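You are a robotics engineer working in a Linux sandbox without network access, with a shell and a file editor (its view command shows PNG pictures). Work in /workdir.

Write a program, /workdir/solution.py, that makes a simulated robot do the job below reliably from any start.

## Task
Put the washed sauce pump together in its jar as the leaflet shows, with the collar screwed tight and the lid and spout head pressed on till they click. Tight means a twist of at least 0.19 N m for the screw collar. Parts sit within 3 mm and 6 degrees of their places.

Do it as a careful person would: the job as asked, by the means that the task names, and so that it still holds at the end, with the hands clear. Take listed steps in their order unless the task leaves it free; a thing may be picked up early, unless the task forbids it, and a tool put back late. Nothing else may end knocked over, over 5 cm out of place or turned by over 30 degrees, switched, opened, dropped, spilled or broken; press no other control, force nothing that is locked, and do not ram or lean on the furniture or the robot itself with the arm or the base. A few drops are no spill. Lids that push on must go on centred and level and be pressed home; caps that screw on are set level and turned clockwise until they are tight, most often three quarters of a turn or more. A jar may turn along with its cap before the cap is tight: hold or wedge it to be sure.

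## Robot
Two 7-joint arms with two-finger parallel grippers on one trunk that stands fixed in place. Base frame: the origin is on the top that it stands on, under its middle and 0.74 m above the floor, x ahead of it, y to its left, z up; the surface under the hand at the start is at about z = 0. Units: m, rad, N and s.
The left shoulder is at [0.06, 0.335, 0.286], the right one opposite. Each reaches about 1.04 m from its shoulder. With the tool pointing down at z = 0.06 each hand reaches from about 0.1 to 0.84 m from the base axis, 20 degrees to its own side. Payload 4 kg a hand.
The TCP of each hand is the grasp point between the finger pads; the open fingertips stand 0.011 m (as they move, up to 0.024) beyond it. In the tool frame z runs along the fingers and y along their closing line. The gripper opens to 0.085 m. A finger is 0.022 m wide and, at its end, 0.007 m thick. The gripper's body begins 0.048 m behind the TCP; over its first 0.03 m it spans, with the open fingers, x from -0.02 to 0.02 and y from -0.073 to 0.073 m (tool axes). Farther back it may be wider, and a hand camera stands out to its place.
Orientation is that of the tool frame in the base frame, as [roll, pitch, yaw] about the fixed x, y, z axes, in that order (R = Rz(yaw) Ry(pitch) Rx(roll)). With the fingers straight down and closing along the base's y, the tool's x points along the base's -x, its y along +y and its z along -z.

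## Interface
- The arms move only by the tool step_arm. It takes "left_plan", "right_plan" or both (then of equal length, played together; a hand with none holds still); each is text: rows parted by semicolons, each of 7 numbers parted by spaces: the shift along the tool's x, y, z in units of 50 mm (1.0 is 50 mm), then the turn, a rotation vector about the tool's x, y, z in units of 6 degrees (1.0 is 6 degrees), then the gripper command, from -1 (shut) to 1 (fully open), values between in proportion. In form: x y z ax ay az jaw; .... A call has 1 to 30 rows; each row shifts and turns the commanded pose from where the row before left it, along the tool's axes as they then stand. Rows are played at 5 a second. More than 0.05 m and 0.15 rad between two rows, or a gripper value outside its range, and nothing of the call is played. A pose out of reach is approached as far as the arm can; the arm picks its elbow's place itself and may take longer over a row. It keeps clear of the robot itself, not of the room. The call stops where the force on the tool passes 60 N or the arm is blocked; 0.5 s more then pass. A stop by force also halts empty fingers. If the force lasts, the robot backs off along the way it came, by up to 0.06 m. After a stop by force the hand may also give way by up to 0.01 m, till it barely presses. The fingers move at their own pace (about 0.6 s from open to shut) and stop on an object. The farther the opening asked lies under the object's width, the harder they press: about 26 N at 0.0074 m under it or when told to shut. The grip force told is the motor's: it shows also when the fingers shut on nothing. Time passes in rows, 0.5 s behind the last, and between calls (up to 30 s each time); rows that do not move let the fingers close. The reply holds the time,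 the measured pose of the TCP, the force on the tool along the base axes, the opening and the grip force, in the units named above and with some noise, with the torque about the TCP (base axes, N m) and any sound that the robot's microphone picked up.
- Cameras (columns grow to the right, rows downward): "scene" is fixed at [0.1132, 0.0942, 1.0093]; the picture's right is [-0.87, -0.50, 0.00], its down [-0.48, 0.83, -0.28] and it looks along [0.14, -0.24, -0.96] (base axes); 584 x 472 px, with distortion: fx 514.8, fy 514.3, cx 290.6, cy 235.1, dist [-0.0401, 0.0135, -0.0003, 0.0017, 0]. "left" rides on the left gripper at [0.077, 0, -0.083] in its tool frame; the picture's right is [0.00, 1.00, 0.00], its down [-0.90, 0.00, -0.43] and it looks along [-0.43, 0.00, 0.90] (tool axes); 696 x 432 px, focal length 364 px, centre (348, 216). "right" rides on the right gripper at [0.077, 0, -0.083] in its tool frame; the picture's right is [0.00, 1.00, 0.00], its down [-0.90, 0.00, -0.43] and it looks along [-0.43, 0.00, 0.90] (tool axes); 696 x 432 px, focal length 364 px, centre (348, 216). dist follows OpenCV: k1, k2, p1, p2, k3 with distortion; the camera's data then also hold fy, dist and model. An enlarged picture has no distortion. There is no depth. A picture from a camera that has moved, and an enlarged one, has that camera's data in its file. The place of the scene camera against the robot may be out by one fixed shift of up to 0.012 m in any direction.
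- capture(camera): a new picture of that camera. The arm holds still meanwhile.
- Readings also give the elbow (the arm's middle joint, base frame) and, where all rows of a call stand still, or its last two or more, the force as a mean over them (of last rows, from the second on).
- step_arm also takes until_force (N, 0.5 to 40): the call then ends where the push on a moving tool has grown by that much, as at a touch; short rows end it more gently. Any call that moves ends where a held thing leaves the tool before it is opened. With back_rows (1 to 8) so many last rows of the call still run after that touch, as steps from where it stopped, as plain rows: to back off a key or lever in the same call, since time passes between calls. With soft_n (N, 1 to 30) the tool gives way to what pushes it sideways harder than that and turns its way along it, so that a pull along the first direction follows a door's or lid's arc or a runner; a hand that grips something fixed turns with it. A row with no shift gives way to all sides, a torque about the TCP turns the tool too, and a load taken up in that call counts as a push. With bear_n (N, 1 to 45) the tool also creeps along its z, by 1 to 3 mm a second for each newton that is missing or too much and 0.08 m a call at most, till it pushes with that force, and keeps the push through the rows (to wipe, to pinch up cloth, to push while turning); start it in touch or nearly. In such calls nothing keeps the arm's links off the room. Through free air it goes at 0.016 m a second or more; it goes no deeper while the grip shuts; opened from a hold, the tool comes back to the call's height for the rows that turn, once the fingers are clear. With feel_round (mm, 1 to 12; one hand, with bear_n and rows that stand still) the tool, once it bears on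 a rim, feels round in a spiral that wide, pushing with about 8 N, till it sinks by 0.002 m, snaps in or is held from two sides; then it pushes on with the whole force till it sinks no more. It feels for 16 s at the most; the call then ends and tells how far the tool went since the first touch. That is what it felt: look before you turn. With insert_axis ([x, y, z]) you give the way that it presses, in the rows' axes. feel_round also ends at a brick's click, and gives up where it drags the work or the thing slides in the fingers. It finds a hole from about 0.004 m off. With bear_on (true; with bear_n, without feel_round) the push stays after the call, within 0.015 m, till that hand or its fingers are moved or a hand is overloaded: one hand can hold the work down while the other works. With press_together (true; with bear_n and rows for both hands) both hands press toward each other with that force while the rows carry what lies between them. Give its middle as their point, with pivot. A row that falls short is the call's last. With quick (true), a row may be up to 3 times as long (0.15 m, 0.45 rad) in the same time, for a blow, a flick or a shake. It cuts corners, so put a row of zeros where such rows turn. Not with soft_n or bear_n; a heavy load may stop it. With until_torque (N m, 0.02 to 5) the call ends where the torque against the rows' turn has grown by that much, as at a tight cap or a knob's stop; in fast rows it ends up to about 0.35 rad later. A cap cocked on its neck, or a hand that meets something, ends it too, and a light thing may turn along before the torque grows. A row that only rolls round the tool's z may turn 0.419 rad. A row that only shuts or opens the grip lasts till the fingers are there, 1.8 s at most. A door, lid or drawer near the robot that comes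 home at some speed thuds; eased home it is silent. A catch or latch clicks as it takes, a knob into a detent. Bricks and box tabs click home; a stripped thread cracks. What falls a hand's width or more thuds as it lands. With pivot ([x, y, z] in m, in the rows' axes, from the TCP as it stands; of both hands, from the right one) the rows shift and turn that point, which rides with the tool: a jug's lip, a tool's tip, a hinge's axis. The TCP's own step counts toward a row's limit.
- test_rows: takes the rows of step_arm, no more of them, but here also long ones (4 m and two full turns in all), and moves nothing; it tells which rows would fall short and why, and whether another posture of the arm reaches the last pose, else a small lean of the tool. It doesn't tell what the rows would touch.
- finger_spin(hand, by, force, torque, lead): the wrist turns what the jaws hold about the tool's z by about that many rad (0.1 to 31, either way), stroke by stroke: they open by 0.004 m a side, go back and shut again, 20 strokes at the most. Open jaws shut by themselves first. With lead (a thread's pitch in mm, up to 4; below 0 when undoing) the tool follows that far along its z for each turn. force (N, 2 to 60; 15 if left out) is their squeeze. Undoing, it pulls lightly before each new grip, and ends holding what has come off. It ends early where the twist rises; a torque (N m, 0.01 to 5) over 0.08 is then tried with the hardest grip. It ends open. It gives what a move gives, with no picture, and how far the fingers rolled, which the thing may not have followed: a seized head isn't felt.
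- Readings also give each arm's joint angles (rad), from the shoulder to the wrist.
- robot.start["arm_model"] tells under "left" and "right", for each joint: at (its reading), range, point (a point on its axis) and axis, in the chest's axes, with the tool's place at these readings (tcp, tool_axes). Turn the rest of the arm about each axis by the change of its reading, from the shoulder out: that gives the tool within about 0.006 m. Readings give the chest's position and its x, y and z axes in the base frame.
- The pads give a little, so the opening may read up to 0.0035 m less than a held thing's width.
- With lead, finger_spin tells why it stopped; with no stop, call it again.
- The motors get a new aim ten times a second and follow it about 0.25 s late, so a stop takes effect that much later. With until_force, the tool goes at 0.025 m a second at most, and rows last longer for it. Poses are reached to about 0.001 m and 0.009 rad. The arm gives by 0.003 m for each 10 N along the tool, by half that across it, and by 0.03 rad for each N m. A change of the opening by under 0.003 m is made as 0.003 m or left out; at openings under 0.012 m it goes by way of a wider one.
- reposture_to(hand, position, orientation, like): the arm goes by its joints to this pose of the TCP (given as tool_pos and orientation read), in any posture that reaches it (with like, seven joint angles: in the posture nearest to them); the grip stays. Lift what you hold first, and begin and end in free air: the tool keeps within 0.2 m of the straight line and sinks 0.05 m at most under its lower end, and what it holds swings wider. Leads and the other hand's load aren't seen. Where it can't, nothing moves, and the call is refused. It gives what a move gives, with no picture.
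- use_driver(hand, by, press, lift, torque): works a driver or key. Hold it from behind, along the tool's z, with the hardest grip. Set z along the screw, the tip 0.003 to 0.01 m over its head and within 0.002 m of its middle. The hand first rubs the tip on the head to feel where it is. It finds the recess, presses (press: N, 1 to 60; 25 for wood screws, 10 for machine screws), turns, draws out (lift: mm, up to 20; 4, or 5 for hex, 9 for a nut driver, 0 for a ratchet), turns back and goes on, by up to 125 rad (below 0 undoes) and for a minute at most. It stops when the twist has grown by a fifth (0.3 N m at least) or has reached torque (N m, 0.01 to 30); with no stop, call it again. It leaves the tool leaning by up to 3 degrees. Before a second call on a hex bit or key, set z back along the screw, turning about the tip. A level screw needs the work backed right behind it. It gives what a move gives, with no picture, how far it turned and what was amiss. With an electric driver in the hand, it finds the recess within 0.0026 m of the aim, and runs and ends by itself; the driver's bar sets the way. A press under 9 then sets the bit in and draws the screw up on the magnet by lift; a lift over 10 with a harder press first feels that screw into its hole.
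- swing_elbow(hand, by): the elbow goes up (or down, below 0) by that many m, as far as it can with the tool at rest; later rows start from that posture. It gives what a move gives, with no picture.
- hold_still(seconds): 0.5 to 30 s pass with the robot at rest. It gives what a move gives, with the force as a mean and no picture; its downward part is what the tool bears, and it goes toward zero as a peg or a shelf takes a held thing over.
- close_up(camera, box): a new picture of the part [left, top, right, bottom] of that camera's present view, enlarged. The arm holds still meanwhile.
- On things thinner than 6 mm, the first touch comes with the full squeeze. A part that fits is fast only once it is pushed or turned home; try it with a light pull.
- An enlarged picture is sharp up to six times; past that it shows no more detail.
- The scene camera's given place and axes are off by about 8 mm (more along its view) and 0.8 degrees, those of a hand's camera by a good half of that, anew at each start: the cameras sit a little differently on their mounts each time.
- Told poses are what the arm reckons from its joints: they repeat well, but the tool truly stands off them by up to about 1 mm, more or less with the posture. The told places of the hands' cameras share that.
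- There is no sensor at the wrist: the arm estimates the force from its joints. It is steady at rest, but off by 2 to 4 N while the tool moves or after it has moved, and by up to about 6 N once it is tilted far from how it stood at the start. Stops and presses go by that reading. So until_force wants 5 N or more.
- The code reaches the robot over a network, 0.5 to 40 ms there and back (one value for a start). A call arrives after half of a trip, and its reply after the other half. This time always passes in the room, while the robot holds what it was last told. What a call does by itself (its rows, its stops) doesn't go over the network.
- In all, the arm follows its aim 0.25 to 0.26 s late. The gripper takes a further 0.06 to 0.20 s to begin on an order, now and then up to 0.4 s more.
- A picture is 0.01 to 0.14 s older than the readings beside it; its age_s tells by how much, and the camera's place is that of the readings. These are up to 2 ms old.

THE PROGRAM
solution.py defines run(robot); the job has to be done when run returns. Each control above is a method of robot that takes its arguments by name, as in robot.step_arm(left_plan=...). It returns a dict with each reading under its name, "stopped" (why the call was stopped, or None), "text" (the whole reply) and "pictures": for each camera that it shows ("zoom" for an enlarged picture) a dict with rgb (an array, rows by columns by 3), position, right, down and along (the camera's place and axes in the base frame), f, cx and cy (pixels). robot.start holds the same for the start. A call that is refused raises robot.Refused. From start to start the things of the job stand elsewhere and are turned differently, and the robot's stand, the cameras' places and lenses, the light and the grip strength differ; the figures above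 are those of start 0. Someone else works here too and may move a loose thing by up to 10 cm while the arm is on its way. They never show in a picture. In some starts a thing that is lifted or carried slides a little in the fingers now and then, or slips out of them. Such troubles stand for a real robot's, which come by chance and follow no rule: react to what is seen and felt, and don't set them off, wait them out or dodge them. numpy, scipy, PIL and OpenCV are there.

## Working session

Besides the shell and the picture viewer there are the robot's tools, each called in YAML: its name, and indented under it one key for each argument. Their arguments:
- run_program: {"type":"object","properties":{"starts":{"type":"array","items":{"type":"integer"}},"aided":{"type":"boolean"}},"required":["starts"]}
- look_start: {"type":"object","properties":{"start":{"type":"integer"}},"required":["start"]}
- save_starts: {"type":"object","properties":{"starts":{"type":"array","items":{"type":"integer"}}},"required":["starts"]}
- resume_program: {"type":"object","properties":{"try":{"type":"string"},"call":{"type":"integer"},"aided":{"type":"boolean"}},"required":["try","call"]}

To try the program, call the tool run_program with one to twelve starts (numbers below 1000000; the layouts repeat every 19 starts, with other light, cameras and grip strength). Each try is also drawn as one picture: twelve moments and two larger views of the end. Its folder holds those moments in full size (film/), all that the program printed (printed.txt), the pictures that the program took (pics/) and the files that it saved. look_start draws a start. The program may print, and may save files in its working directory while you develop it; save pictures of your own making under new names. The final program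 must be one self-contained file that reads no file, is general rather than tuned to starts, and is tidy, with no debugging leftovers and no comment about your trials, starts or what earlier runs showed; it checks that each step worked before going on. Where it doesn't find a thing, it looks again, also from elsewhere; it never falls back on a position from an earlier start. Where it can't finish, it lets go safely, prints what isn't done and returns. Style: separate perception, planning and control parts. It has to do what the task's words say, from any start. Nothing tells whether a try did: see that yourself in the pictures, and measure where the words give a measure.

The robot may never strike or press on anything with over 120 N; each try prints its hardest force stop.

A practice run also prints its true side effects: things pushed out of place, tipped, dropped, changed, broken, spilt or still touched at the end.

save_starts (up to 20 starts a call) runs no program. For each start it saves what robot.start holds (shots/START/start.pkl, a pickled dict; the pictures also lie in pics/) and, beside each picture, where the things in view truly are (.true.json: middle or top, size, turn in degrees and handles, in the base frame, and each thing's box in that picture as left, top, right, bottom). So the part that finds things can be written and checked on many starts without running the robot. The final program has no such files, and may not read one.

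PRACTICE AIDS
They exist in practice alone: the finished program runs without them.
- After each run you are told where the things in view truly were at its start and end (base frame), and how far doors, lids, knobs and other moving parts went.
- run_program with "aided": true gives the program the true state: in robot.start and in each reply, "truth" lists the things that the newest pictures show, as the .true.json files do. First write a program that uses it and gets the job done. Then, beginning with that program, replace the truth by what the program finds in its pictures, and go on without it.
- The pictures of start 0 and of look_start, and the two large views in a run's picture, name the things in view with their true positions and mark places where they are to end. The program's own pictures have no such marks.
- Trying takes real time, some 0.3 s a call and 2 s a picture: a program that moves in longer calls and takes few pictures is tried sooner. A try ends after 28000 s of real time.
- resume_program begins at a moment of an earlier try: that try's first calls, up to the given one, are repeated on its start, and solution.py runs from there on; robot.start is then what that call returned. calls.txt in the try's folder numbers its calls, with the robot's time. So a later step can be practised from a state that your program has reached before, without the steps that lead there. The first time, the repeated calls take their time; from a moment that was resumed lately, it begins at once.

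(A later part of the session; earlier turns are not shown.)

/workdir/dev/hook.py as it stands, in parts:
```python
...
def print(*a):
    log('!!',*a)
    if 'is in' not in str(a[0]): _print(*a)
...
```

```bash
cd /workdir; ls runs/058_start182 runs/058_start182/film | head -50; cat runs/058_start182/printed.txt; wc -l src/*.py
```

```text
runs/058_start182:
calls.txt
film
film.png
pics
printed.txt
solution.py

runs/058_start182/film:
00_0s.png
01_60s.png
02_98s.png
03_179s.png
04_296s.png
05_463s.png
06_676s.png
07_983s.png
08_1148s.png
09_1433s.png
10_1685s.png
11_2036s.png
The lid is in.
barrel: the lid is not where it was
barrel: the lid is not where it was
barrel: the lid is not where it was
Stopped: the lid is nowhere to be seen. Not put in: barrel, ball, spring, plunger, bush, collar, ring, spout.
   28 src/00_head.py
  106 src/10_geometry.py
  202 src/20_shapes.py
  111 src/25_parts.py
   72 src/27_hand.py
  248 src/30_edges.py
  219 src/35_finding.py
  301 src/50_planning.py
  136 src/60_control.py
  233 src/70_bench.py
  372 src/80_job.py
 2028 total
```

```bash
cd /workdir; cat src/80_job.py
```

```text
class Assembly:
    """Puts the parts in, one by one, and looks after each step whether it has worked."""
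    ROUNDS = 16             # of looking and acting, for one part
    PATIENCE = 4500         # s, for the whole job
    HOVER = 0.05            # a hand stops this far over its goal to look
    CARRY_STEP = 0.015
    HOME = 2.3 * MM         # a part that is seen or felt this near its seat counts as home
    SQUARE = 0.045          # a part that is seen turned by less than this counts as square to the jar
    TIGHT = 0.28            # N m

    def __init__(self, bench):
        self.bench, self.tried = bench, []
        self.grasp, self.hold, self.source = None, None, None
        self.lid_gap = 0.0      # how far over its seat the lid has clicked in; it lifts all later parts

    @property
    def arm(self):
        return self.bench.arm

    def install(self, part):
        """Does for the part whatever its state calls for, over and over, till it is home."""
        if part.snaps:
            self.bench.sounds.clear()
        self.tried.clear()
        troubled = False
        for _ in range(self.ROUNDS):
            if self.arm.clock > self.PATIENCE:
                break
            try:
                if troubled:
                    self.let_go()
                    self.bench.locate_stack()
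                troubled = False
                if self.advance(part):
                    return self.bench.add_to_stack(part)
            except (Trouble, self.arm.robot.Refused) as trouble:
                print(f"{part.name}: {trouble}")
                troubled = True
        raise DeadEnd(f"the {part.name} would not go in")

    def advance(self, part):
        """Looks where the part is and takes it one step further. Returns whether it is home.

        A fallen part is first stood up, and one that lies askew on its host and hides it is first set aside.
        """
        bench = self.bench
        if not bench.find_threaded(part):
            bench.locate(part.name)
            bench.review([bench.look()], part.name, "leaflet")
        elif self.drive_home(part):
            return True
        pose, options, obstacles = self.situation(part)
        if not is_standing(pose):
            plan, carry_out = plan_righting(part, pose, options, obstacles), self.rearrange
        elif part.hides_host and pose[2, 3] > bench.top / 2:
            plan, carry_out = plan_shift(part, pose, options, obstacles), self.rearrange
        else:
            plan, carry_out = plan_insertion(part, pose, options, obstacles, bench.poses["jar"], bench.top), self.insert
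        if plan:
            carry_out(part, *plan)
        else:
            self.make_room(part)
        return False

    def situation(self, part):
        """The part's pose, the grasps for it that have not been tried yet, and what stands round it."""
        pose, obstacles = self.bench.poses[part.name], self.bench.obstacles(part.name)
        options = grasps(part, pose, obstacles)
        return pose, [grasp for grasp in options if not any(map(grasp.is_like, self.tried))] or options, obstacles

    def make_room(self, part):
        """Shifts a part that cannot be dealt with where it lies, or else a loose one that hems it in."""
        bench = self.bench
        for mover in (part, *bench.neighbours(part)):
            if mover is not part:
                bench.locate(mover.name)
            plan = plan_shift(mover, *self.situation(mover))
            if plan:
                return self.rearrange(mover, *plan)
        bench.review(bench.tour(), part.name)
        raise Trouble("neither hand can take it where it lies")

    # Taking, carrying and putting down

    def pick(self, part, grasp):
        """Comes down on the part, looks once more that it is still there, and grips it."""
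        bench, tool, pose = self.bench, grasp.tool, self.bench.poses[part.name]
        self.tried.append(grasp)
        bench.use(grasp.side)
        self.arm.set_fingers(grasp.opening)
        self.arm.travel(raised(tool, self.HOVER))
        for height in (self.HOVER, 0):
            self.arm.descend(raised(tool, height))
            seen = bench.measure(part.name, pose, 0.008 if height else 0.004)
            if seen.support < part.thing.credible:
                raise Trouble("it is no longer where it was seen")
            shift = (transform(seen.pose, grasp.place * UP) - transform(pose, grasp.place * UP)) * (1, 1, 0)
            tool, pose = shifted(tool, shift), seen.pose if height else shifted(pose, shift)
            bench.place(part.name, pose)
        self.arm.move(tool, step=2 * MM)
        self.arm.set_fingers(0)
        self.arm.settle()
        self.grasp, self.source, self.hold = grasp, tool, inverse(self.arm.pose) @ pose
        self.check_hold(part)

    def check_hold(self, part):
        self.bench.poses[part.name] = self.arm.pose @ self.hold
        if not self.arm.holds(self.grasp.width):
            raise Trouble("it is not between the fingers")

    def ease_off(self, part):
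        """Lifts the held part slowly off the jar. If it has caught there, it is left as it was."""
        rest, heard = self.arm.aim, len(self.bench.sounds)
        if self.arm.feel(raised(rest, 6 * MM), 8, step=MM / 2) or "pop" in self.bench.sounds[heard:]:
            self.arm.feel(rest, 20, step=MM)
            self.release(part)
            raise Trouble("it has caught on the jar")

    def carry(self, part, goal):
        """Takes the held part up, across and down to the tool's goal."""
        if self.bench.is_over_jar(part.name):
            self.ease_off(part)
        path = route(self.arm.side, raised(self.arm.aim, 0.03), goal, loaded_hand(self.grasp, self.hold),
                     self.bench.obstacles(part.name))
        if path:
            self.arm.move(*path, step=self.CARRY_STEP)
            self.arm.descend(goal, self.CARRY_STEP)
        else:
            self.arm.travel(goal)
        self.check_hold(part)

    def measure_hold(self, part):
        """Looks how the part sits between the fingers. The glints on a polished one would only mislead."""
        self.arm.settle()
        self.check_hold(part)
        if not part.covers:
            guess = self.arm.pose @ self.hold
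            pads = self.arm.pose @ make_pose((fingertip(self.grasp.width) - PAD) * UP)
            fit = fit_held(part.thing, guess, self.bench.zoom(part.name, guess, 0.015), pads)
            if fit.support < part.thing.credible:
                raise Trouble("it does not sit between the fingers as it should")
            self.hold = inverse(self.arm.pose) @ fit.pose
            self.bench.poses[part.name] = fit.pose

    def open_fingers(self):
        grasp, self.grasp = self.grasp, None
        self.bench.poses[grasp.part.name] = self.arm.pose @ self.hold
        self.arm.set_fingers(grasp.opening)

    def release(self, part):
        """Opens the fingers and draws them up past the part."""
        self.open_fingers()
        top = part.thing.shape.heights(self.bench.poses[part.name])[1]
        self.arm.move(raised(self.arm.aim, max(top + self.HOVER - self.arm.aim[2, 3], 0.02)), step=self.CARRY_STEP)

    def put_down(self, part, tool):
        """Carries the part to where the tool's pose lets it rest on the table, and leaves it there."""
        self.carry(part, raised(tool, 0.03))
        spare = lowest_point(tool, hand_boxes(self.grasp.width) + hand_boxes(self.grasp.opening)) - 2 * MM
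        self.arm.feel(raised(tool, -np.clip(spare, 0, 6 * MM)), 6, step=2 * MM)
        self.release(part)

    def let_go(self):
        """After trouble: puts back what is still held, and brings the hand up into free air."""
        if self.grasp and self.arm.holds(self.grasp.width):
            try:
                self.put_down(self.grasp.part, self.source)
            except Trouble as trouble:
                print(f"It cannot be put back: {trouble}")
        if self.grasp:
            self.open_fingers()
        self.arm.rise()

    def rearrange(self, part, grasp, tool):
        self.pick(part, grasp)
        self.put_down(part, tool)

    # Putting in

    def find_mouth(self, part):
        """Looks, from where the hand is, where the top of the part's host stands."""
        bench, host = self.bench, THINGS[part.host]
        fit = bench.measure(part.host, bench.poses[part.host], 0.005)
        if fit.support < host.credible:
            raise Trouble(f"the {part.host} is not where it was")
        if host.period:
            bench.place(part.host, fit.pose)
        return host.top(fit.pose)

    def line_up(self, part, mouth):
        """The tool's pose that has the held part upright under its host's mouth, with its bottom at z = 0."""
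        self.measure_hold(part)
        mouth = mouth if part.hides_host else self.find_mouth(part)
        yaw = yaw_of(self.arm.pose @ self.hold)
        if part.snaps:
            yaw += wrap(yaw_of(self.bench.poses["jar"]) - yaw, np.pi / 2)
        return upright(*mouth[:2], 0, yaw) @ inverse(self.hold)

    def insert(self, part, grasp, tool):
        """Fetches a standing part and lowers it into or onto the parts before it."""
        bench, mouth = self.bench, None
        if part.hides_host:
            bench.use(grasp.side)
            self.arm.set_fingers(Arm.WIDEST)
            self.arm.travel(raised(tool, self.HOVER))
            mouth = self.find_mouth(part)
        self.pick(part, grasp)
        tool, hover = raised(tool, -(tool @ self.hold)[2, 3]), bench.top + self.HOVER
        self.carry(part, raised(tool, hover))
        for _ in range(3):
            planned, tool = tool, self.line_up(part, mouth)
            if distance(planned, tool) > 4 * MM or angle_between(planned, tool) > 0.1:
                self.arm.move(raised(tool, hover), step=5 * MM)
                tool = self.line_up(part, mouth)
            if self.lower(part, tool):
                return self.release(part)
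            self.carry(part, raised(tool, hover))
        raise Trouble(f"it does not go onto the {part.host}")

    def lower(self, part, tool):
        """Lowers the held part as far as it goes and the fingers have room. Returns whether it has gone in."""
        arm, bench = self.arm, self.bench
        mouth = THINGS[part.host].shape.heights(bench.poses[part.host])[1]
        ready = raised(tool, mouth + 4 * MM)
        arm.move(raised(tool, bench.top + 0.015), step=0.01)
        if self.meets(part, ready) is not None:
            return False
        arm.trim(ready)
        hand = hand_boxes(self.grasp.width) + hand_boxes(self.grasp.opening)
        reach = mouth + 4 * MM - part.seat + (8 if part.snaps else 2) * MM
        bottom = raised(arm.aim, -lowest_release(ready, hand, bench.obstacles(part.name), reach))
        height = self.meets(part, bottom)
        for twist in (0.2, -0.4):
            if height is not None and part.seat + 0.01 < height < mouth - 5 * MM and not part.snaps:
                bottom, eased = turned(bottom, twist, bench.poses[part.name][:3, 3]), raised(arm.aim, 0.012)
                arm.move(eased, raised(bottom, eased[2, 3] - bottom[2, 3]), step=5 * MM)
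                height = self.meets(part, bottom)
        gone_in = not part.snaps if height is None else height < max(mouth - 5 * MM, part.seat + 4 * MM)
        if gone_in and part.snaps:
            arm.feel(bottom, 22, step=MM)
        return gone_in

    def meets(self, part, tool):
        """Feels its way to the tool's pose. Returns the height at which the held part is stopped, or None."""
        touched = self.arm.feel(tool, 8, step=3 * MM)
        self.check_hold(part)
        return self.bench.poses[part.name][2, 3] if touched else None

    # Driving home

    def awaits_click(self, part):
        """Whether the part, or the lid that it is screwed to, has yet to click or has popped out again."""
        return bool(part.snaps or part.thread) and self.bench.sounds[-1:] != ["snap"]

    def drive_home(self, part):
        """Presses or screws down a part that sits on the axis. Returns whether it is then home."""
        highest = part.home + self.lid_gap + self.HOME
        if part.thread:
            self.screw_down(part)
        elif not part.snaps and self.bench.poses[part.name][2, 3] < highest:
            return True
        height = self.press(part, 28 if part.snaps else 15)
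        if self.awaits_click(part):
            height = self.press(part, 40)
        if part.thread and self.awaits_click(part):
            raise Trouble("the lid under it has not clicked in again")
        if part.thread and height > highest:
            self.unscrew(part)
        if height > highest or self.awaits_click(part):
            return False
        if part.name == "lid":
            self.lid_gap = max(height - part.home, 0)
        elif part.name == "spout":
            self.square_up(part)
        return True

    def square_up(self, part):
        """Turns the part about its axis till it is seen to be square to the jar."""
        bench = self.bench
        for _ in range(4):
            if not bench.find_threaded(part):
                break
            pose, jar = bench.poses[part.name], bench.poses["jar"]
            askew = wrap(yaw_of(pose) - yaw_of(jar), np.pi / 2)
            if abs(askew) < self.SQUARE:
                return
            plan = plan_insertion(part, *self.situation(part), jar, bench.top)
            if not plan:
                break
            self.pick(part, plan[0])
            self.arm.move(turned(self.arm.aim, -askew, pose[:3, 3]), rest=2)
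            self.release(part)
        raise Trouble("it is not seen to be square to the jar")

    def press(self, part, force):
        """Pushes the part down with the fingertips. Returns the height at which it is then felt to sit."""
        arm, pose = self.arm, self.bench.poses[part.name]
        tool = fingers_down(arm.side, arm.roll, part.thing.top(pose), fingertip(part.press) * UP)
        arm.set_fingers(part.press)
        arm.travel(raised(tool, 0.015))
        arm.feel(raised(tool, 5 * MM), 8)
        arm.feel(raised(tool, part.home - pose[2, 3] - force / 2 * MM), force, step=MM if force > 20 else 2 * MM)
        height = pose[2, 3] + arm.pose[2, 3] - tool[2, 3]
        arm.rise()
        return height

    def come_round(self, part):
        """Brings the open fingers round a part that sits on the axis. Returns how wide they are."""
        arm, pose, opening = self.arm, self.bench.poses[part.name], part.width + 0.016
        tool = fingers_down(arm.side, 0, pose[:3, 3] + part.hold * UP, fingertip(part.width) * UP)
        arm.set_fingers(opening)
        arm.travel(tool)
        arm.trim(tool)
        return opening

    def unscrew(self, part):
        """Undoes a part that has got tight too early, and leaves it loose on its neck."""
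        opening = self.come_round(part)
        self.arm.screw(-20, -3 * MM, 1.0)
        self.arm.set_fingers(opening)
        raise Trouble("it got tight before it was down")

    def screw_down(self, part):
        """Screws the part down tight. If the lid under it has popped loose, that is then put right."""
        arm, opening = self.arm, self.come_round(part)
        stiff = any(arm.screw(20, 3 * MM, 0.25) for _ in range(4))
        arm.set_fingers(opening)
        tight = stiff and self.tighten()
        arm.set_fingers(opening)
        if not tight:
            raise Trouble("it turns without getting tight")
        if self.awaits_click(part):
            self.reseat_lid()
            arm.set_fingers(opening)
        arm.move(raised(arm.aim, self.HOVER), step=self.CARRY_STEP)

    def tighten(self):
        """Grips the collar anew and turns it on in small steps. Returns whether it is felt to be tight."""
        arm = self.arm
        arm.move(turned(arm.aim, 0.6), turned(arm.aim, 0.55), rest=3)
        idle, twists = arm.twist, []
        arm.set_fingers(0)
        for _ in range(12):
            arm.move(turned(arm.aim, -0.015), rest=3)
            twists.append(abs(arm.twist - idle))
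            if sum(twists[-3:]) / 3 > self.TIGHT:
                return True
        return False

    def reseat_lid(self):
        """Lifts the lid a little by its collar, as only then can it click in again, and pushes it home."""
        self.arm.set_fingers(0)
        self.arm.feel(raised(self.arm.aim, 5 * MM), 10, step=MM / 2)
        self.arm.feel(raised(self.arm.aim, -0.016), 28, step=MM)


def run(robot):
    bench = Bench(robot)
    assembly = Assembly(bench)
    try:
        bench.survey()
        for part in PARTS:
            assembly.install(part)
            print(f"The {part.name} is in.")
    except (Trouble, DeadEnd, robot.Refused) as reason:
        missing = [part.name for part in PARTS if part.name not in bench.stack]
        print(f"Stopped: {reason}. Not put in: {', '.join(missing)}.")
    try:
        assembly.let_go()
        bench.arm.travel(lookouts(bench.side)[0])
    except (Trouble, robot.Refused) as trouble:
        print(f"The hand is not back in its place: {trouble}")
```

```bash
cd /workdir; cat src/70_bench.py; cat src/25_parts.py
```

```text
# ======================================================================================
# The job
# ======================================================================================

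TABLE = ((-0.02, 0.82), (-0.72, 0.72))
WORKTOP = ((0.04, 0.64), (-0.6, 0.6))
FAR_EDGE = ((0.45, 0.8), (-0.36, 0.36))


class Bench:
    """The two hands with their cameras, what they have heard, and where they have seen the things."""

    def __init__(self, robot):
        self.sounds, self.side, self.poses, self.stack = [], "right", {}, ["jar"]
        self.arms = {side: Arm(robot, side, self.sounds) for side in SIDES}
        self.cameras = {side: Camera(robot, arm) for side, arm in self.arms.items()}

    @property
    def arm(self):
        return self.arms[self.side]

    @property
    def camera(self):
        return self.cameras[self.side]

    @property
    def sides(self):
        """Both hands, the working one first."""
        return sorted(SIDES, key=lambda side: side != self.side)

    @property
    def top(self):
        """How high the jar and the parts in it reach."""
        return max(THINGS[name].shape.heights(self.poses[name])[1] for name in self.stack)

    def screens(self, *but):
        return FIXTURES + [(THINGS[name].bulk or THINGS[name].shape, pose) for name, pose in self.poses.items()
                           if name not in but]

    def obstacles(self, *but):
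        return np.vstack([transform(pose, shape.surface) for shape, pose in self.screens(*but)])

    def neighbours(self, part):
        """The loose parts that lie next to this one, the nearest first."""
        body = cKDTree(transform(self.poses[part.name], part.thing.shape.surface))
        gaps = [(body.query(transform(self.poses[other.name], other.thing.shape.samples))[0].min(), other)
                for other in PARTS if other.name in self.poses and other.name not in (part.name, *self.stack)]
        return [other for gap, other in sorted(gaps, key=lambda pair: pair[0]) if gap < 0.04]

    def use(self, side):
        """Makes this hand the working one, while the other waits out of the way."""
        if side != self.side:
            self.arm.travel(lookouts(self.side)[0])
            self.side = side

    def past_fingers(self, view):
        return view.behind([(Shape(*hand_boxes(self.arm.opening)[4:]), self.arm.pose)])

    def look(self):
        return self.past_fingers(self.camera.look())

    def zoom(self, name, pose, margin=0.012):
        """An enlarged view of the thing at the pose, behind all else that is known."""
        points = transform(pose, THINGS[name].shape.surface)
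        open_to_view = ~hidden_from((self.arm.pose @ self.camera.mount)[:3, 3], points, self.screens(name))
        view = self.past_fingers(self.camera.zoom(points[open_to_view] if open_to_view.any() else points, margin))
        return view.behind(view.screens + self.screens(name))

    def tour(self, far=False):
        """Wide views of the table from both hands."""
        views = []
        for side in self.sides:
            self.use(side)
            for pose in lookouts(side, far):
                self.arm.travel(pose)
                views.append(self.look())
        return views

    def is_over_jar(self, name):
        return name in self.poses and ground_distance(self.poses[name], self.poses["jar"]) < 0.02

    def place(self, name, pose):
        """Notes a thing's pose. The jar and its lid take along all that is in them."""
        if name in self.stack and name in self.poses:
            old = self.poses[name]
            quarter_turn = THINGS[name].period
            moved = upright(*pose[:2, 3], old[2, 3], yaw_of(old) + wrap(yaw_of(pose) - yaw_of(old), quarter_turn))
            self.poses.update({member: moved @ inverse(old) @ self.poses[member] for member in self.poses
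                               if self.is_over_jar(member)})
        else:
            self.poses[name] = pose

    def add_to_stack(self, part):
        jar, yaw = self.poses["jar"], yaw_of(self.poses[part.name])
        self.poses[part.name] = upright(*jar[:2, 3], part.home, yaw - wrap(yaw - yaw_of(jar), np.pi / 2))
        self.stack.append(part.name)

    def measure(self, name, guess, reach):
        """The fit of a resting thing near the guess, from where the hand is now."""
        return fit_resting(THINGS[name], guess, self.zoom(name, guess, reach + 0.004), reach)

    def is_lookalike(self, name, pose, view):
        return name == "barrel" and is_bare_neck(pose, self.poses["lid"], view)

    def inspect(self, name, guess):
        """Goes to look closely for a thing near the guess: at a loose one from two sides, at the jar from one.

        The fit counts for less where much of the thing is hidden, and for more while the camera is not yet true.
        """
        thing, views = THINGS[name], []
        screens = self.screens(name, *(part.name for part in PARTS if self.is_over_jar(part.name)))
        points = transform(guess, thing.shape.samples)
        sideways = points[:, 1].mean()
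        self.use(self.side if SIDES[self.side] * sideways > -0.05 else "left" if sideways > 0 else "right")
        for _ in range(1 if name in self.stack else 2):
            eyes = [view.eye for view in views]
            tool = viewpoint(self.side, self.arm.joints, points, screens, self.obstacles(), eyes)
            if tool is None:
                return Fit(guess, 0.0)
            self.arm.travel(tool)
            views.append(self.zoom(name, guess, 0.02))
        fit = fit_resting(thing, guess, *views, 0.014) if name in self.stack else fit_loose(thing, guess, views, 0.015)
        if self.is_lookalike(name, fit.pose, views[-1]):
            return Fit(guess, 0.0)
        hidden = min(hidden_from(view.eye, transform(fit.pose, thing.shape.samples), screens).mean() for view in views)
        return Fit(fit.pose, fit.support * min(1.4 * (1 - hidden), 1) * (1 if self.camera.calibrated else 1.3))

    def candidates(self, name, views, region, strictness=1.0):
        """Where the wide views may show the thing: on the table, or fallen onto the jar."""
        thing = THINGS[name]
        views = [view.behind(view.screens + self.screens(*(self.stack if name in self.stack else [name])))
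                 for view in views]
        if name in self.stack:
            places = scan(thing, thing.lies, views, region, self.poses[name][2, 3] if name in self.poses else 0.0)
        else:
            shelf = 0.106 if "lid" in self.stack else 0.096
            places = scan(thing, thing.lies, views, region)
            places += scan(thing, thing.lies, views, np.add.outer(self.poses["jar"][:2, 3], (-0.06, 0.05)), shelf)
        return [fit.pose for fit in distinct(thing, places) if fit.support > strictness * thing.likely]

    def guesses(self, name):
        """Where to look for a thing: where it was last seen, then where ever wider searches may show it."""
        if name in self.poses:
            yield self.poses[name] if name in self.stack else THINGS[name].on_table(self.poses[name])
        yield from self.candidates(name, [self.look()], WORKTOP)[:2]
        yield from self.candidates(name, self.tour(), WORKTOP)[:3]
        for count, strictness in ((3, 0.6), (5, 0.3)):
            yield from self.candidates(name, self.tour(far=True), TABLE, strictness)[:count]

    def locate(self, name):
        """Finds a thing and notes its pose. A doubtful fit is only taken when no sure one turns up."""
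        fits = []
        for guess in self.guesses(name):
            fits.append(self.inspect(name, guess))
            if fits[-1].support > THINGS[name].sure:
                break
        if not fits or best_of(fits).support < THINGS[name].credible:
            raise DeadEnd(f"the {name} is nowhere to be seen")
        self.place(name, best_of(fits).pose)

    def locate_stack(self):
        self.locate("lid" if "lid" in self.stack else "jar")

    def find_threaded(self, part):
        """Whether a part that was last known to be over the jar now sits on its axis; notes its pose if so."""
        if not self.is_over_jar(part.name):
            return False
        roll = self.arm.roll
        pose = self.look_along_axis(part, roll)
        if pose is None:
            self.locate_stack()
            pose = self.look_along_axis(part, roll - np.copysign(np.pi / 2, roll))
        if pose is not None:
            self.poses[part.name] = pose
        return pose is not None

    def look_along_axis(self, part, roll):
        """The pose of the part on the jar's axis or in the barrel's bore, or None; seen with this roll of the wrist."""
        last = self.poses[part.name]
        home = upright(*self.poses["jar"][:2, 3], part.home, yaw_of(last))
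        top = home[:3, 3] + (max(part.thing.shape.heights(last)[1], self.top) - part.home) * UP
        if part.covers:
            self.arm.travel(fingers_down(self.side, roll, top + 0.15 * UP, self.camera.mount[:3, 3]))
            return home if covers_dark(self.poses["barrel"], self.zoom(part.name, home), *part.covers) else None
        self.arm.travel(fingers_down(self.side, roll, top + 0.06 * UP, np.zeros(3)))
        self.arm.set_fingers(Arm.WIDEST)
        rise = max(last[2, 3] - part.home, 0)
        view = self.zoom(part.name, raised(home, min(rise, 0.01)), 0.012 + rise / 2)
        fit = fit_threaded(part.thing, home, view, rise + 3 * MM)
        seen = fit.support > part.thing.credible and not self.is_lookalike(part.name, fit.pose, view)
        return fit.pose if seen else None

    def review(self, views, *but):
        """Brings the places of the loose things up to date, as far as the wide views can tell."""
        for name, thing in THINGS.items():
            if name in self.stack or name in but:
                continue
            screened = [view.behind(view.screens + self.screens(name)) for view in views]
            known = name in self.poses
            if known and (rate(thing, self.poses[name], screened) or Fit(None, 1)).support > thing.likely / 2:
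                continue
            if known or len(views) > 1:
                places = scan(thing, thing.lies if known else thing.lies[:1], screened,
                              FAR_EDGE if name == "leaflet" else WORKTOP)
                if places and places[0].support > thing.likely:
                    self.poses[name] = places[0].pose

    def survey(self):
        """Finds the jar, sets both cameras true on it, and then finds all else."""
        self.use("left")
        self.arm.travel(lookouts("left")[0])
        self.locate("jar")
        jar_views = [view for side in self.sides for view in self.calibrate_camera(side)]
        views = self.tour()
        self.review(views)
        jar_views = [view.behind(view.screens + self.screens("jar")) for view in jar_views + views]
        self.poses["jar"] = face_label(self.poses["jar"], jar_views)

    def calibrate_camera(self, side):
        """Finds how this hand's camera truly sits. Returns the views of the jar that this took."""
        for _ in range(3):
            self.use(side)
            views = []
            for pose in calibration_poses(side, self.poses["jar"]):
                self.arm.travel(pose)
                views.append(self.zoom("jar", self.poses["jar"], 0.02))
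            correction, fit = calibrate(THINGS["jar"], self.poses["jar"], views)
            if fit.support > 0.55:
                self.camera.mount, self.camera.calibrated = self.camera.mount @ correction, True
                self.place("jar", fit.pose)
                return [view.corrected(correction) for view in views]
            self.locate("jar")
        raise DeadEnd(f"the {side} hand's views of the jar do not agree")

# ======================================================================================
# The things of the job. Each has its origin under its axis, where it meets the table when it stands.
# ======================================================================================

@dataclass
class Thing:
    """What a thing looks like, and how it can lie on the table."""
    shape: Shape
    colour: str
    period: float = 0.0     # the turn after which it looks the same when it stands; 0 where it is round
    falls: tuple = ()       # the other ways in which it comes to rest, as degrees about its y and then its x axis
    swing: float = np.pi    # how far it may stand turned
    bulk: Shape = None      # what it hides of other things, where its shape has gaps
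    share: float = 0.5      # how much of it, at the least, shows its colour
    sure: float = 0.6       # the support that leaves no doubt about a fit

    @cached_property
    def lies(self):
        """Its poses at rest, the standing one first."""
        return [self.shape.resting(Rotation.from_euler("yx", fall, degrees=True).as_matrix())
                for fall in ((0, 0), *self.falls)]

    @cached_property
    def leanings(self):
        """Its poses with all the tilts that it can have when something props it up."""
        step = np.clip(0.015 / self.shape.radius, 0.2, 0.4)
        most = np.pi if len(self.lies) > 1 else 0.7
        spins = np.arange(0, self.period, max(2 * step, self.period / 6)) if self.period else [0]
        return [self.shape.resting(turn(tilt * LEFT) @ turn(spin * UP))
                for tilt in np.arange(step, most, step) for spin in spins]

    @property
    def credible(self):
        """The least support with which a fit is believed."""
        return 0.75 * self.sure

    @property
    def likely(self):
        """The least rating in wide views with which a place is taken seriously."""
        return self.sure / 3

    @property
    def coarse_step(self):
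        """The step at which a wide view is searched for it."""
        return float(np.clip(self.shape.radius / 9, 2.5 * MM, 8 * MM))

    def middle(self, pose):
        return transform(pose, self.shape.middle)

    def top(self, pose):
        return transform(pose, 2 * self.shape.middle[2] * UP)

    def on_table(self, pose):
        """The pose in which it would come to rest on the table, straight under the given one."""
        axis = pose[:3, 2]
        tilt = min(map(tilt_of, self.lies), key=lambda tilt: abs(tilt - tilt_of(pose)))
        rotation = turn((tilt - tilt_of(pose)) * unit(np.cross(UP, axis))) @ pose[:3, :3]
        return shifted(self.shape.resting(rotation), self.middle(pose) * (1, 1, 0))


def lying_along(start, direction):
    """A frame at start (in mm) whose z axis runs in the given direction of the y-z plane."""
    return make_pose(np.array(start) * MM, turn([np.arctan2(-direction[0], direction[1]), 0, 0]))


ON_SIDE, OVERTURNED = (90, 0), (180, 0)
THINGS = dict(
    jar=Thing(Shape(Turned([(0, 0), (14, 0), (14, 9), (13, 10), (0, 10)], core=(63, 63)),
                    Turned([(4, 10), (10, 10), (10, 99), (9, 100), (5, 100), (4, 99)], core=(50, 50), blank=(0,)),
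                    grain=4 * MM),
              "grey", np.pi / 2),
    leaflet=Thing(Shape(Turned([(0, -2), (1, -2), (1, 0), (0, 0)], core=(152, 209), blank=(1,),
                               frame=make_pose((0.0765, 0, 0.1335), turn([0, -np.radians(60), 0]))), grain=0.012),
                  "grey", 2 * np.pi, swing=0.4),
    lid=Thing(Shape(Turned([(0, 8), (11, 8), (11, 12), (9, 14), (0, 14)], core=(50, 50), hole=16.3),
                    Turned([(1, 0), (3.5, 0), (3.5, 8), (1, 8)], core=(50, 50)),
                    Turned([(16.3, 8), (22.2, 8), (22.2, 14), (22.2, 33), (21.2, 34), (18.3, 34), (16.3, 32)],
                           blank=(0, 1))),
              "grey", np.pi / 2, ((65, 0),)),
    spout=Thing(Shape(Turned([(8.6, 0), (18, 0), (19, 1), (19, 30), (17, 32), (0, 32), (0, 14), (6, 14), (6, 2.5)]),
                      Turned([(0, 0), (5.2, 0), (5.2, 60), (0, 60)], frame=lying_along((0, -18, 22), (-1, 0)),
                             blank=(1, 2)),
                      Turned([(0, 0), (5.2, 0), (5.2, 13), (0, 13)], frame=lying_along((0, -80.5, 20), (-0.45, -0.9)),
                             blank=(1,))),
                "red", 2 * np.pi, ((90, 9), (-90, 9), OVERTURNED)),
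    bush=Thing(Shape(Turned([(8.6, 0), (11.4, 0), (12.4, 1), (12.4, 8), (20.4, 8), (20.4, 16.6), (20, 17),
                             (6.8, 17), (6.4, 16.6), (6.4, 2.2)])),
               "blue", 0, (ON_SIDE, OVERTURNED)),
    ring=Thing(Shape(Turned([(8.6, 0), (13.5, 0), (13.9, 0.4), (13.9, 15.6), (13.5, 16), (8.6, 16),
                             (6.7, 14.1), (6.7, 1.9)])),
               "yellow", 0, (ON_SIDE,)),
    collar=Thing(Shape(Turned([(23, 0), (28, 0), (28, 34.5), (26.5, 36), (10.3, 36), (9.8, 35.5), (9.8, 32),
                               (23, 32)])),
                 "grey", 0, (ON_SIDE, OVERTURNED)),
    barrel=Thing(Shape(Turned([(0, 0), (13, 0), (16, 3), (16, 114), (21, 114), (21, 121.6), (20.6, 122),
                               (15, 122), (13, 120), (13, 10), (0, 10)], blank=(9,))),
                 "grey", 0, ((87.5, 0),)),
    rest=Thing(Shape(Turned([(0, 0), (1, 0), (1, 10), (0, 10)], core=(24, 24)),
                     Turned([(5.5, 10), (9.3, 10), (9.3, 20), (5.5, 20)], blank=(0,))),
               "plain", np.pi / 2),
    spring=Thing(Shape(Coil(11, 1, [(0, 1), (1, 3), (9, 55), (10, 57)])), "grey", 2 * np.pi, (ON_SIDE,),
                 bulk=Shape(Turned([(10, 0), (12, 0), (12, 58), (10, 58)])), share=0.25, sure=0.42),
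    plunger=Thing(Shape(Turned([(0, 0), (10.4, 0), (12.4, 2), (12.4, 16), (6, 16), (6, 94.2), (4.2, 96), (0, 96)])),
                  "plain", 0, ((94.7, 0),), sure=0.55),
    ball=Thing(Shape(Sphere(9)), "plain"),
)

POST = Shape(Turned([(0, 0), (52, 0), (52, 300), (0, 300)]), grain=0.01)
TRUNK = Shape(Turned([(0, 0), (65, 0), (65, 300), (0, 300)]), grain=0.01)
FIXTURES = [(POST, upright(0.06, 0.335)), (POST, upright(0.06, -0.335)), (TRUNK, upright(0, 0))]
```

```bash
cd /workdir; head -c 9000 runs/058_start182/calls.txt | cut -c1-200; wc -l runs/058_start182/calls.txt; ls runs/058_start182/pics | head -80
```

```text
1 11.1 s reposture_to
2 22.3 s reposture_to
3 23.3 s hold_still
4 23.3 s capture
5 23.3 s capture
6 29.5 s reposture_to
7 30.5 s hold_still
8 30.5 s close_up
9 37.2 s reposture_to
10 38.2 s hold_still
11 38.2 s close_up
12 43.1 s reposture_to
13 44.1 s hold_still
14 44.1 s close_up
15 48.2 s reposture_to
16 49.2 s hold_still
17 49.2 s close_up
18 54.0 s reposture_to
19 55.0 s hold_still
20 55.0 s close_up
21 56.6 s reposture_to
22 57.9 s step_arm
23 59.6 s step_arm
24 60.7 s hold_still
25 60.7 s close_up
26 62.2 s step_arm
27 67.3 s reposture_to
28 68.6 s step_arm
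29 70.3 s step_arm
30 71.3 s hold_still
31 71.3 s close_up
32 72.8 s step_arm
33 78.1 s reposture_to
34 79.6 s step_arm
35 81.3 s step_arm
36 82.3 s hold_still
37 82.3 s close_up
38 83.8 s step_arm
39 89.0 s reposture_to
40 90.3 s step_arm
41 92.0 s step_arm
42 93.0 s hold_still
43 93.0 s close_up
44 98.2 s step_arm
45 109.0 s reposture_to
46 119.4 s reposture_to
47 120.4 s hold_still
48 120.4 s close_up
49 120.4 s capture
50 129.2 s reposture_to
51 130.2 s hold_still
52 130.2 s close_up
53 135.2 s reposture_to
54 136.2 s hold_still
55 136.2 s close_up
56 137.5 s reposture_to
57 138.8 s step_arm
58 140.5 s step_arm
59 141.5 s hold_still
60 141.5 s close_up
61 143.0 s step_arm
62 148.1 s reposture_to
63 149.4 s step_arm
64 151.1 s step_arm
65 152.2 s hold_still
66 152.2 s close_up
67 153.8 s step_arm
68 159.1 s reposture_to
69 160.4 s step_arm
70 162.1 s step_arm
71 163.1 s hold_still
72 163.1 s close_up
73 164.7 s step_arm
74 169.8 s reposture_to
75 171.1 s step_arm
76 172.8 s step_arm
77 173.8 s hold_still
78 173.8 s close_up
79 178.8 s step_arm
80 189.7 s reposture_to
81 190.7 s hold_still
82 190.7 s capture
83 193.8 s reposture_to
84 194.8 s hold_still
85 194.8 s capture
86 197.0 s reposture_to
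87 198.0 s hold_still
88 198.0 s capture
89 212.1 s reposture_to
90 213.2 s hold_still
91 213.2 s capture
92 223.7 s reposture_to
93 224.7 s reposture_to
94 225.7 s hold_still
95 225.7 s capture
96 228.8 s reposture_to
97 229.8 s hold_still
98 229.8 s capture
99 232.4 s reposture_to
100 233.4 s hold_still
101 233.4 s capture
102 247.5 s reposture_to
103 248.5 s hold_still
104 248.5 s capture
105 281.4 s reposture_to
106 282.4 s hold_still
107 282.4 s close_up
108 288.2 s reposture_to
109 289.3 s hold_still
110 289.3 s close_up
111 293.9 s capture
112 296.4 s step_arm
113 300.3 s reposture_to
114 301.6 s step_arm
115 302.7 s step_arm
116 303.7 s hold_still
117 303.7 s close_up
118 306.1 s step_arm
119 307.6 s step_arm
120 310.8 s reposture_to
121 312.1 s step_arm
122 317.0 s step_arm
123 318.0 s hold_still
124 318.0 s close_up
125 321.2 s step_arm
126 322.2 s hold_still
127 322.2 s close_up
128 323.4 s step_arm
129 325.3 s step_arm
130 326.3 s hold_still
131 331.8 s step_arm
132 332.9 s step_arm
133 333.8 s step_arm
134 334.8 s step_arm
135 335.8 s hold_still
136 335.8 s close_up
137 337.9 s step_arm
138 339.2 s step_arm
139 340.2 s hold_still
140 340.9 s step_arm
141 341.9 s hold_still
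142 342.6 s step_arm
143 344.4 s step_arm
144 346.5 s step_arm
145 348.8 s step_arm
146 350.1 s step_arm
147 351.6 s step_arm
148 353.2 s reposture_to
149 354.6 s step_arm
150 355.6 s step_arm
151 357.4 s step_arm
152 358.4 s hold_still
153 358.4 s close_up
154 361.0 s step_arm
155 362.5 s step_arm
156 363.5 s reposture_to
157 364.9 s step_arm
158 366.8 s step_arm
159 367.7 s step_arm
160 372.1 s step_arm
161 373.8 s step_arm
162 378.0 s reposture_to
163 380.9 s reposture_to
164 381.9 s hold_still
165 381.9 s close_up
166 386.0 s reposture_to
167 387.0 s hold_still
168 387.0 s close_up
169 389.3 s capture
170 393.0 s step_arm
171 395.5 s reposture_to
172 396.8 s step_arm
173 398.1 s step_arm
174 399.1 s hold_still
175 399.1 s close_up
176 402.0 s step_arm
177 403.0 s hold_still
178 403.0 s close_up
179 403.9 s step_arm
180 405.9 s step_arm
181 406.9 s hold_still
182 413.4 s step_arm
183 414.5 s step_arm
184 415.5 s hold_still
185 415.5 s close_up
186 415.8 s close_up
187 417.6 s step_arm
188 418.9 s step_arm
189 419.9 s hold_still
190 420.6 s step_arm
191 421.6 s hold_still
192 422.3 s step_arm
193 427.2 s step_arm
194 428.7 s step_arm
195 429.9 s step_arm
196 431.8 s step_arm
197 433.1 s step_arm
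198 435.0 s step_arm
199 436.1 s step_arm
200 437.0 s step_arm
201 438.1 s reposture_to
202 439.0 s step_arm
203 440.9 s step_arm
204 442.0 s hold_still
205 442.0 s close_up
206 444.6 s step_arm
207 445.5 s step_arm
208 446.2 s reposture_to
209 447.3 s step_arm
210 448.2 s step_arm
211 450.4 s step_arm
212 451.6 s step_arm
213 457.3 s reposture_to
214 459.2 s step_arm
215 463.4 s reposture_to
216 464.3 s step_arm
217 465.3 s hold_still
218 465.3 s close_up
219 466.5 s step_arm
220 467.5 s hold_still
221 467.5 s close_up
222 468.4 s step_arm
223 470.3 s step_arm
224 471.3 s hold_still
225 474.2 s step_arm
226 476.5 s step_arm
227 477.5 s hold_still
228 477.6 s close_up
229 477.9 s close_up
230 481.3 s step_arm
231 482.9 s step_arm
232 484.6 s step_arm
233 488.6 s step_arm
234 490.5 s step_arm
235 491.6 s step_arm
236 492.5 s step_arm
237 493.5 s reposture_to
238 494.6 s hold_still
239 494.6 s close_up
240 495.2 s capture
241 501.2 s reposture_to
242 502.2 s hold_still
243 502.2 s close_up
244 503.7 s reposture_to
245 504.8 s hold_still
246 504.8 s close_up
247 509.5 s reposture_to
248 510.5 s hold_still
249 510.5 s capture
250 513.6 s reposture_to
251 514.6 s hold_still
252 514.6 s capture
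253 517.1 s reposture_to
254 518.1 s hold_still
255 518.1 s capture
256 532.3 s reposture_to
257 533.3 s hold_still
258 533.3 s capture
259 543.8 s reposture_to
260 544.6 s reposture_to
261 545.6 s hold_still
262 545.6 s capture
263 548.7 s reposture_to
264 549.7 s hold_still
265 549.7 s capture
266 551.9 s reposture_to
267 552.9 s hold_still
268 552.9 s capture
269 567.0 s reposture_to
270 568.0 s hold_still
271 568.0 s capture
272 602.8 s reposture_to
273 607.1 s reposture_to
274 608.1 s hold_still
275 608.1 s close_up
276 610.8 s reposture_to
277 611.8 s hold_still
278 611.8 s close_up
279 613.2 s reposture_to
280 614.3 s hold_still
281 614.3 s close_up
282 618.9 s reposture_to
283 619.9 s hold_still
284 619.9 s capture
285 623.0 s reposture_to
286 624.0 s hold_still
287 624.0 s capture
288 626.3 s reposture_to
289 627.3 s hold_still
290 627.3 s capture
291 641.5 s reposture_to
292 642.5 s hold_still
293 642.5 s capture
294 645.4 s reposture_to
295 646.4 s hold_still
296 646.4 s capture
297 649.7 s reposture_to
298 650.7 s hold_still
299 650.7 s capture
300 656.0 s reposture_to
301 657.0 s hold_still
302 657.0 s capture
303 662.0 s reposture_to
304 663.0 s hold_still
305 663.0 s capture
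306 666.0 s reposture_to
307 667.1 s reposture_to
308 668.1 s hold_still
309 668.1 s capture
310 671.2 s reposture_to
311 672.2 s hold_still
312 672.2 s capture
313 674.8 s reposture_to
314 675.8 s hold_still
315 675.8 s capture
316 689.9 s reposture_to
317 690.9 s hold_still
318 690.9 s capture
319 693.8 s reposture_to
320 694.8 s hold_still
321 694.8 s capture
322 698.1 s reposture_to
323 699.2 s hold_still
324 699.2 s capture
325 704.5 s reposture_to
326 705.5 s hold_still
327 705.5 s capture
328 710.4 s reposture_to
329 711.5 s hold_still
330 711.5 s capture
331 744.9 s reposture_to
332 749.2 s reposture_to
333 750.2 s hold_still
334 750.3 s close_up
335 751.7 s reposture_to
336 752.8 s hold_still
337 752.8 s close_up
338 754.3 s reposture_to
339 755.3 s hold_still
340 755.3 s close_up
341 760.1 s reposture_to
342 761.1 s hold_still
343 761.1 s capture
344 764.2 s reposture_to
345 765.2 s hold_still
346 765.2 s capture
347 767.3 s reposture_to
348 768.3 s hold_still
349 768.3 s capture
350 782.4 s reposture_to
351 783.4 s hold_still
352 783.4 s capture
353 786.4 s reposture_to
354 787.4 s hold_still
355 787.4 s capture
356 790.7 s reposture_to
357 791.7 s hold_still
358 791.7 s capture
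359 797.0 s reposture_to
360 798.0 s hold_still
361 798.0 s capture
362 803.0 s reposture_to
363 804.0 s hold_still
364 804.0 s capture
365 807.0 s reposture_to
366 808.1 s reposture_to
367 809.1 s hold_still
368 809.1 s capture
369 812.2 s reposture_to
370 813.2 s hold_still
371 813.2 s capture
372 815.7 s reposture_to
373 816.8 s hold_still
374 816.8 s capture
375 830.9 s reposture_to
376 831.9 s hold_still
377 831.9 s capture
378 834.8 s reposture_to
379 835.8 s hold_still
380 835.8 s capture
381 839.1 s reposture_to
382 840.1 s hold_still
383 840.1 s capture
384 845.5 s reposture_to
385 846.5 s hold_still
386 846.5 s capture
387 851.4 s reposture_to
388 852.4 s hold_still
389 852.4 s capture
390 885.8 s reposture_to
391 890.2 s reposture_to
392 891.2 s hold_still
393 891.2 s close_up
394 892.7 s reposture_to
395 893.8 s hold_still
396 893.8 s close_up
397 895.3 s reposture_to
398 896.3 s hold_still
399 896.3 s close_up
400 897.8 s reposture_to
401 898.7 s step_arm
402 900.4 s step_arm
403 901.4 s hold_still
404 901.4 s close_up
405 904.2 s step_arm
406 905.1 s step_arm
407 905.8 s reposture_to
408 906.9 s step_arm
409 907.8 s step_arm
410 910
959 runs/058_start182/calls.txt
000_left.json
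000_left.png
000_right.json
000_right.png
000_scene.json
000_scene.png
006_left.json
006_left.png
007_left.json
007_left.png
011_zoom.json
011_zoom.png
015_zoom.json
015_zoom.png
019_zoom.json
019_zoom.png
023_zoom.json
023_zoom.png
027_zoom.json
027_zoom.png
033_zoom.json
033_zoom.png
040_zoom.json
040_zoom.png
048_zoom.json
048_zoom.png
056_zoom.json
056_zoom.png
064_zoom.json
064_zoom.png
065_right.json
065_right.png
069_zoom.json
069_zoom.png
073_zoom.json
073_zoom.png
078_zoom.json
078_zoom.png
085_zoom.json
085_zoom.png
092_zoom.json
092_zoom.png
099_zoom.json
099_zoom.png
1000_right.json
1000_right.png
1003_right.json
1003_right.png
1007_right.json
1007_right.png
1010_right.json
1010_right.png
1014_zoom.json
1014_zoom.png
1017_zoom.json
1017_zoom.png
1020_zoom.json
1020_zoom.png
105_right.json
105_right.png
108_right.json
108_right.png
111_right.json
111_right.png
115_right.json
115_right.png
120_left.json
120_left.png
123_left.json
123_left.png
126_left.json
126_left.png
130_left.json
130_left.png
134_zoom.json
134_zoom.png
137_zoom.json
137_zoom.png
138_left.json
138_left.png
```

View /workdir/runs/058_start182/film.png

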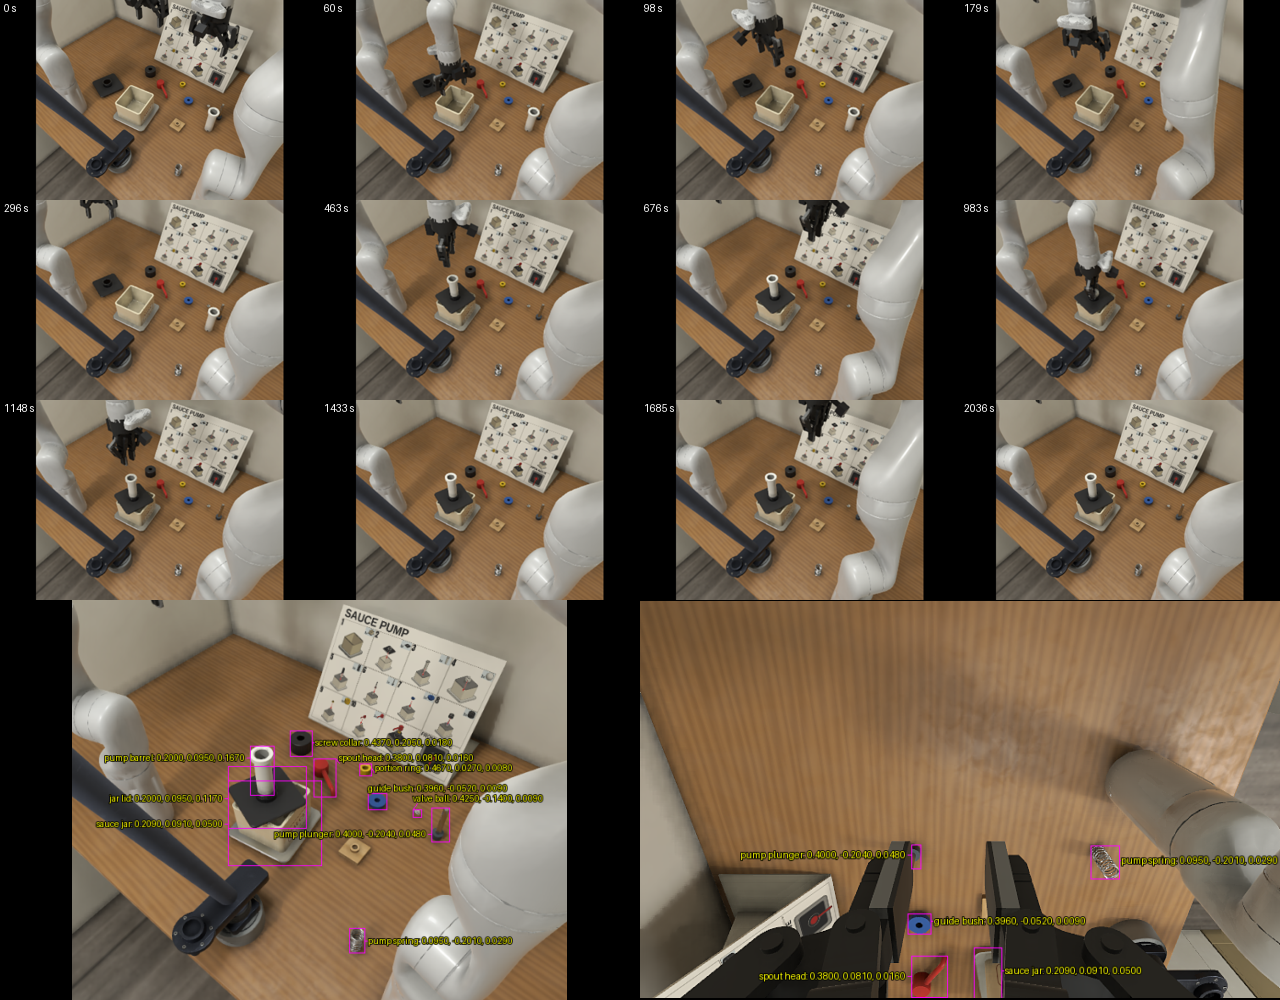

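```bash
cd /workdir; export OMP_NUM_THREADS=1; python3 - <<'E'
import glob,os,re
from PIL import Image, ImageDraw
fs=sorted(glob.glob('runs/058_start182/pics/*.png'),key=lambda f:int(os.path.basename(f).split('_')[0]))
sel=[f for f in fs if 140<=int(os.path.basename(f).split('_')[0])<=300]
print([os.path.basename(f) for f in sel])
W,H=320,220
sel=sel[:24]
im=Image.new('RGB',(W*4,H*((len(sel)+3)//4)))
for i,f in enumerate(sel):
    p=Image.open(f).convert('RGB'); p.thumbnail((W,H)); im.paste(p,((i%4)*W,(i//4)*H)); ImageDraw.Draw(im).text(((i%4)*W+2,(i//4)*H+2),os.path.basename(f),fill=(255,255,0))
im.save('dev/tmp_m.png')
E
```

```text
['145_zoom.png', '153_zoom.png', '156_zoom.png', '166_zoom.png', '184_zoom.png', '197_zoom.png', '200_zoom.png', '201_right.png', '208_zoom.png', '211_zoom.png', '219_zoom.png', '220_zoom.png', '240_zoom.png', '254_zoom.png', '257_zoom.png', '264_zoom.png', '265_zoom.png', '276_zoom.png', '277_left.png', '280_zoom.png', '283_zoom.png', '286_left.png', '290_left.png', '293_left.png', '296_left.png']
```

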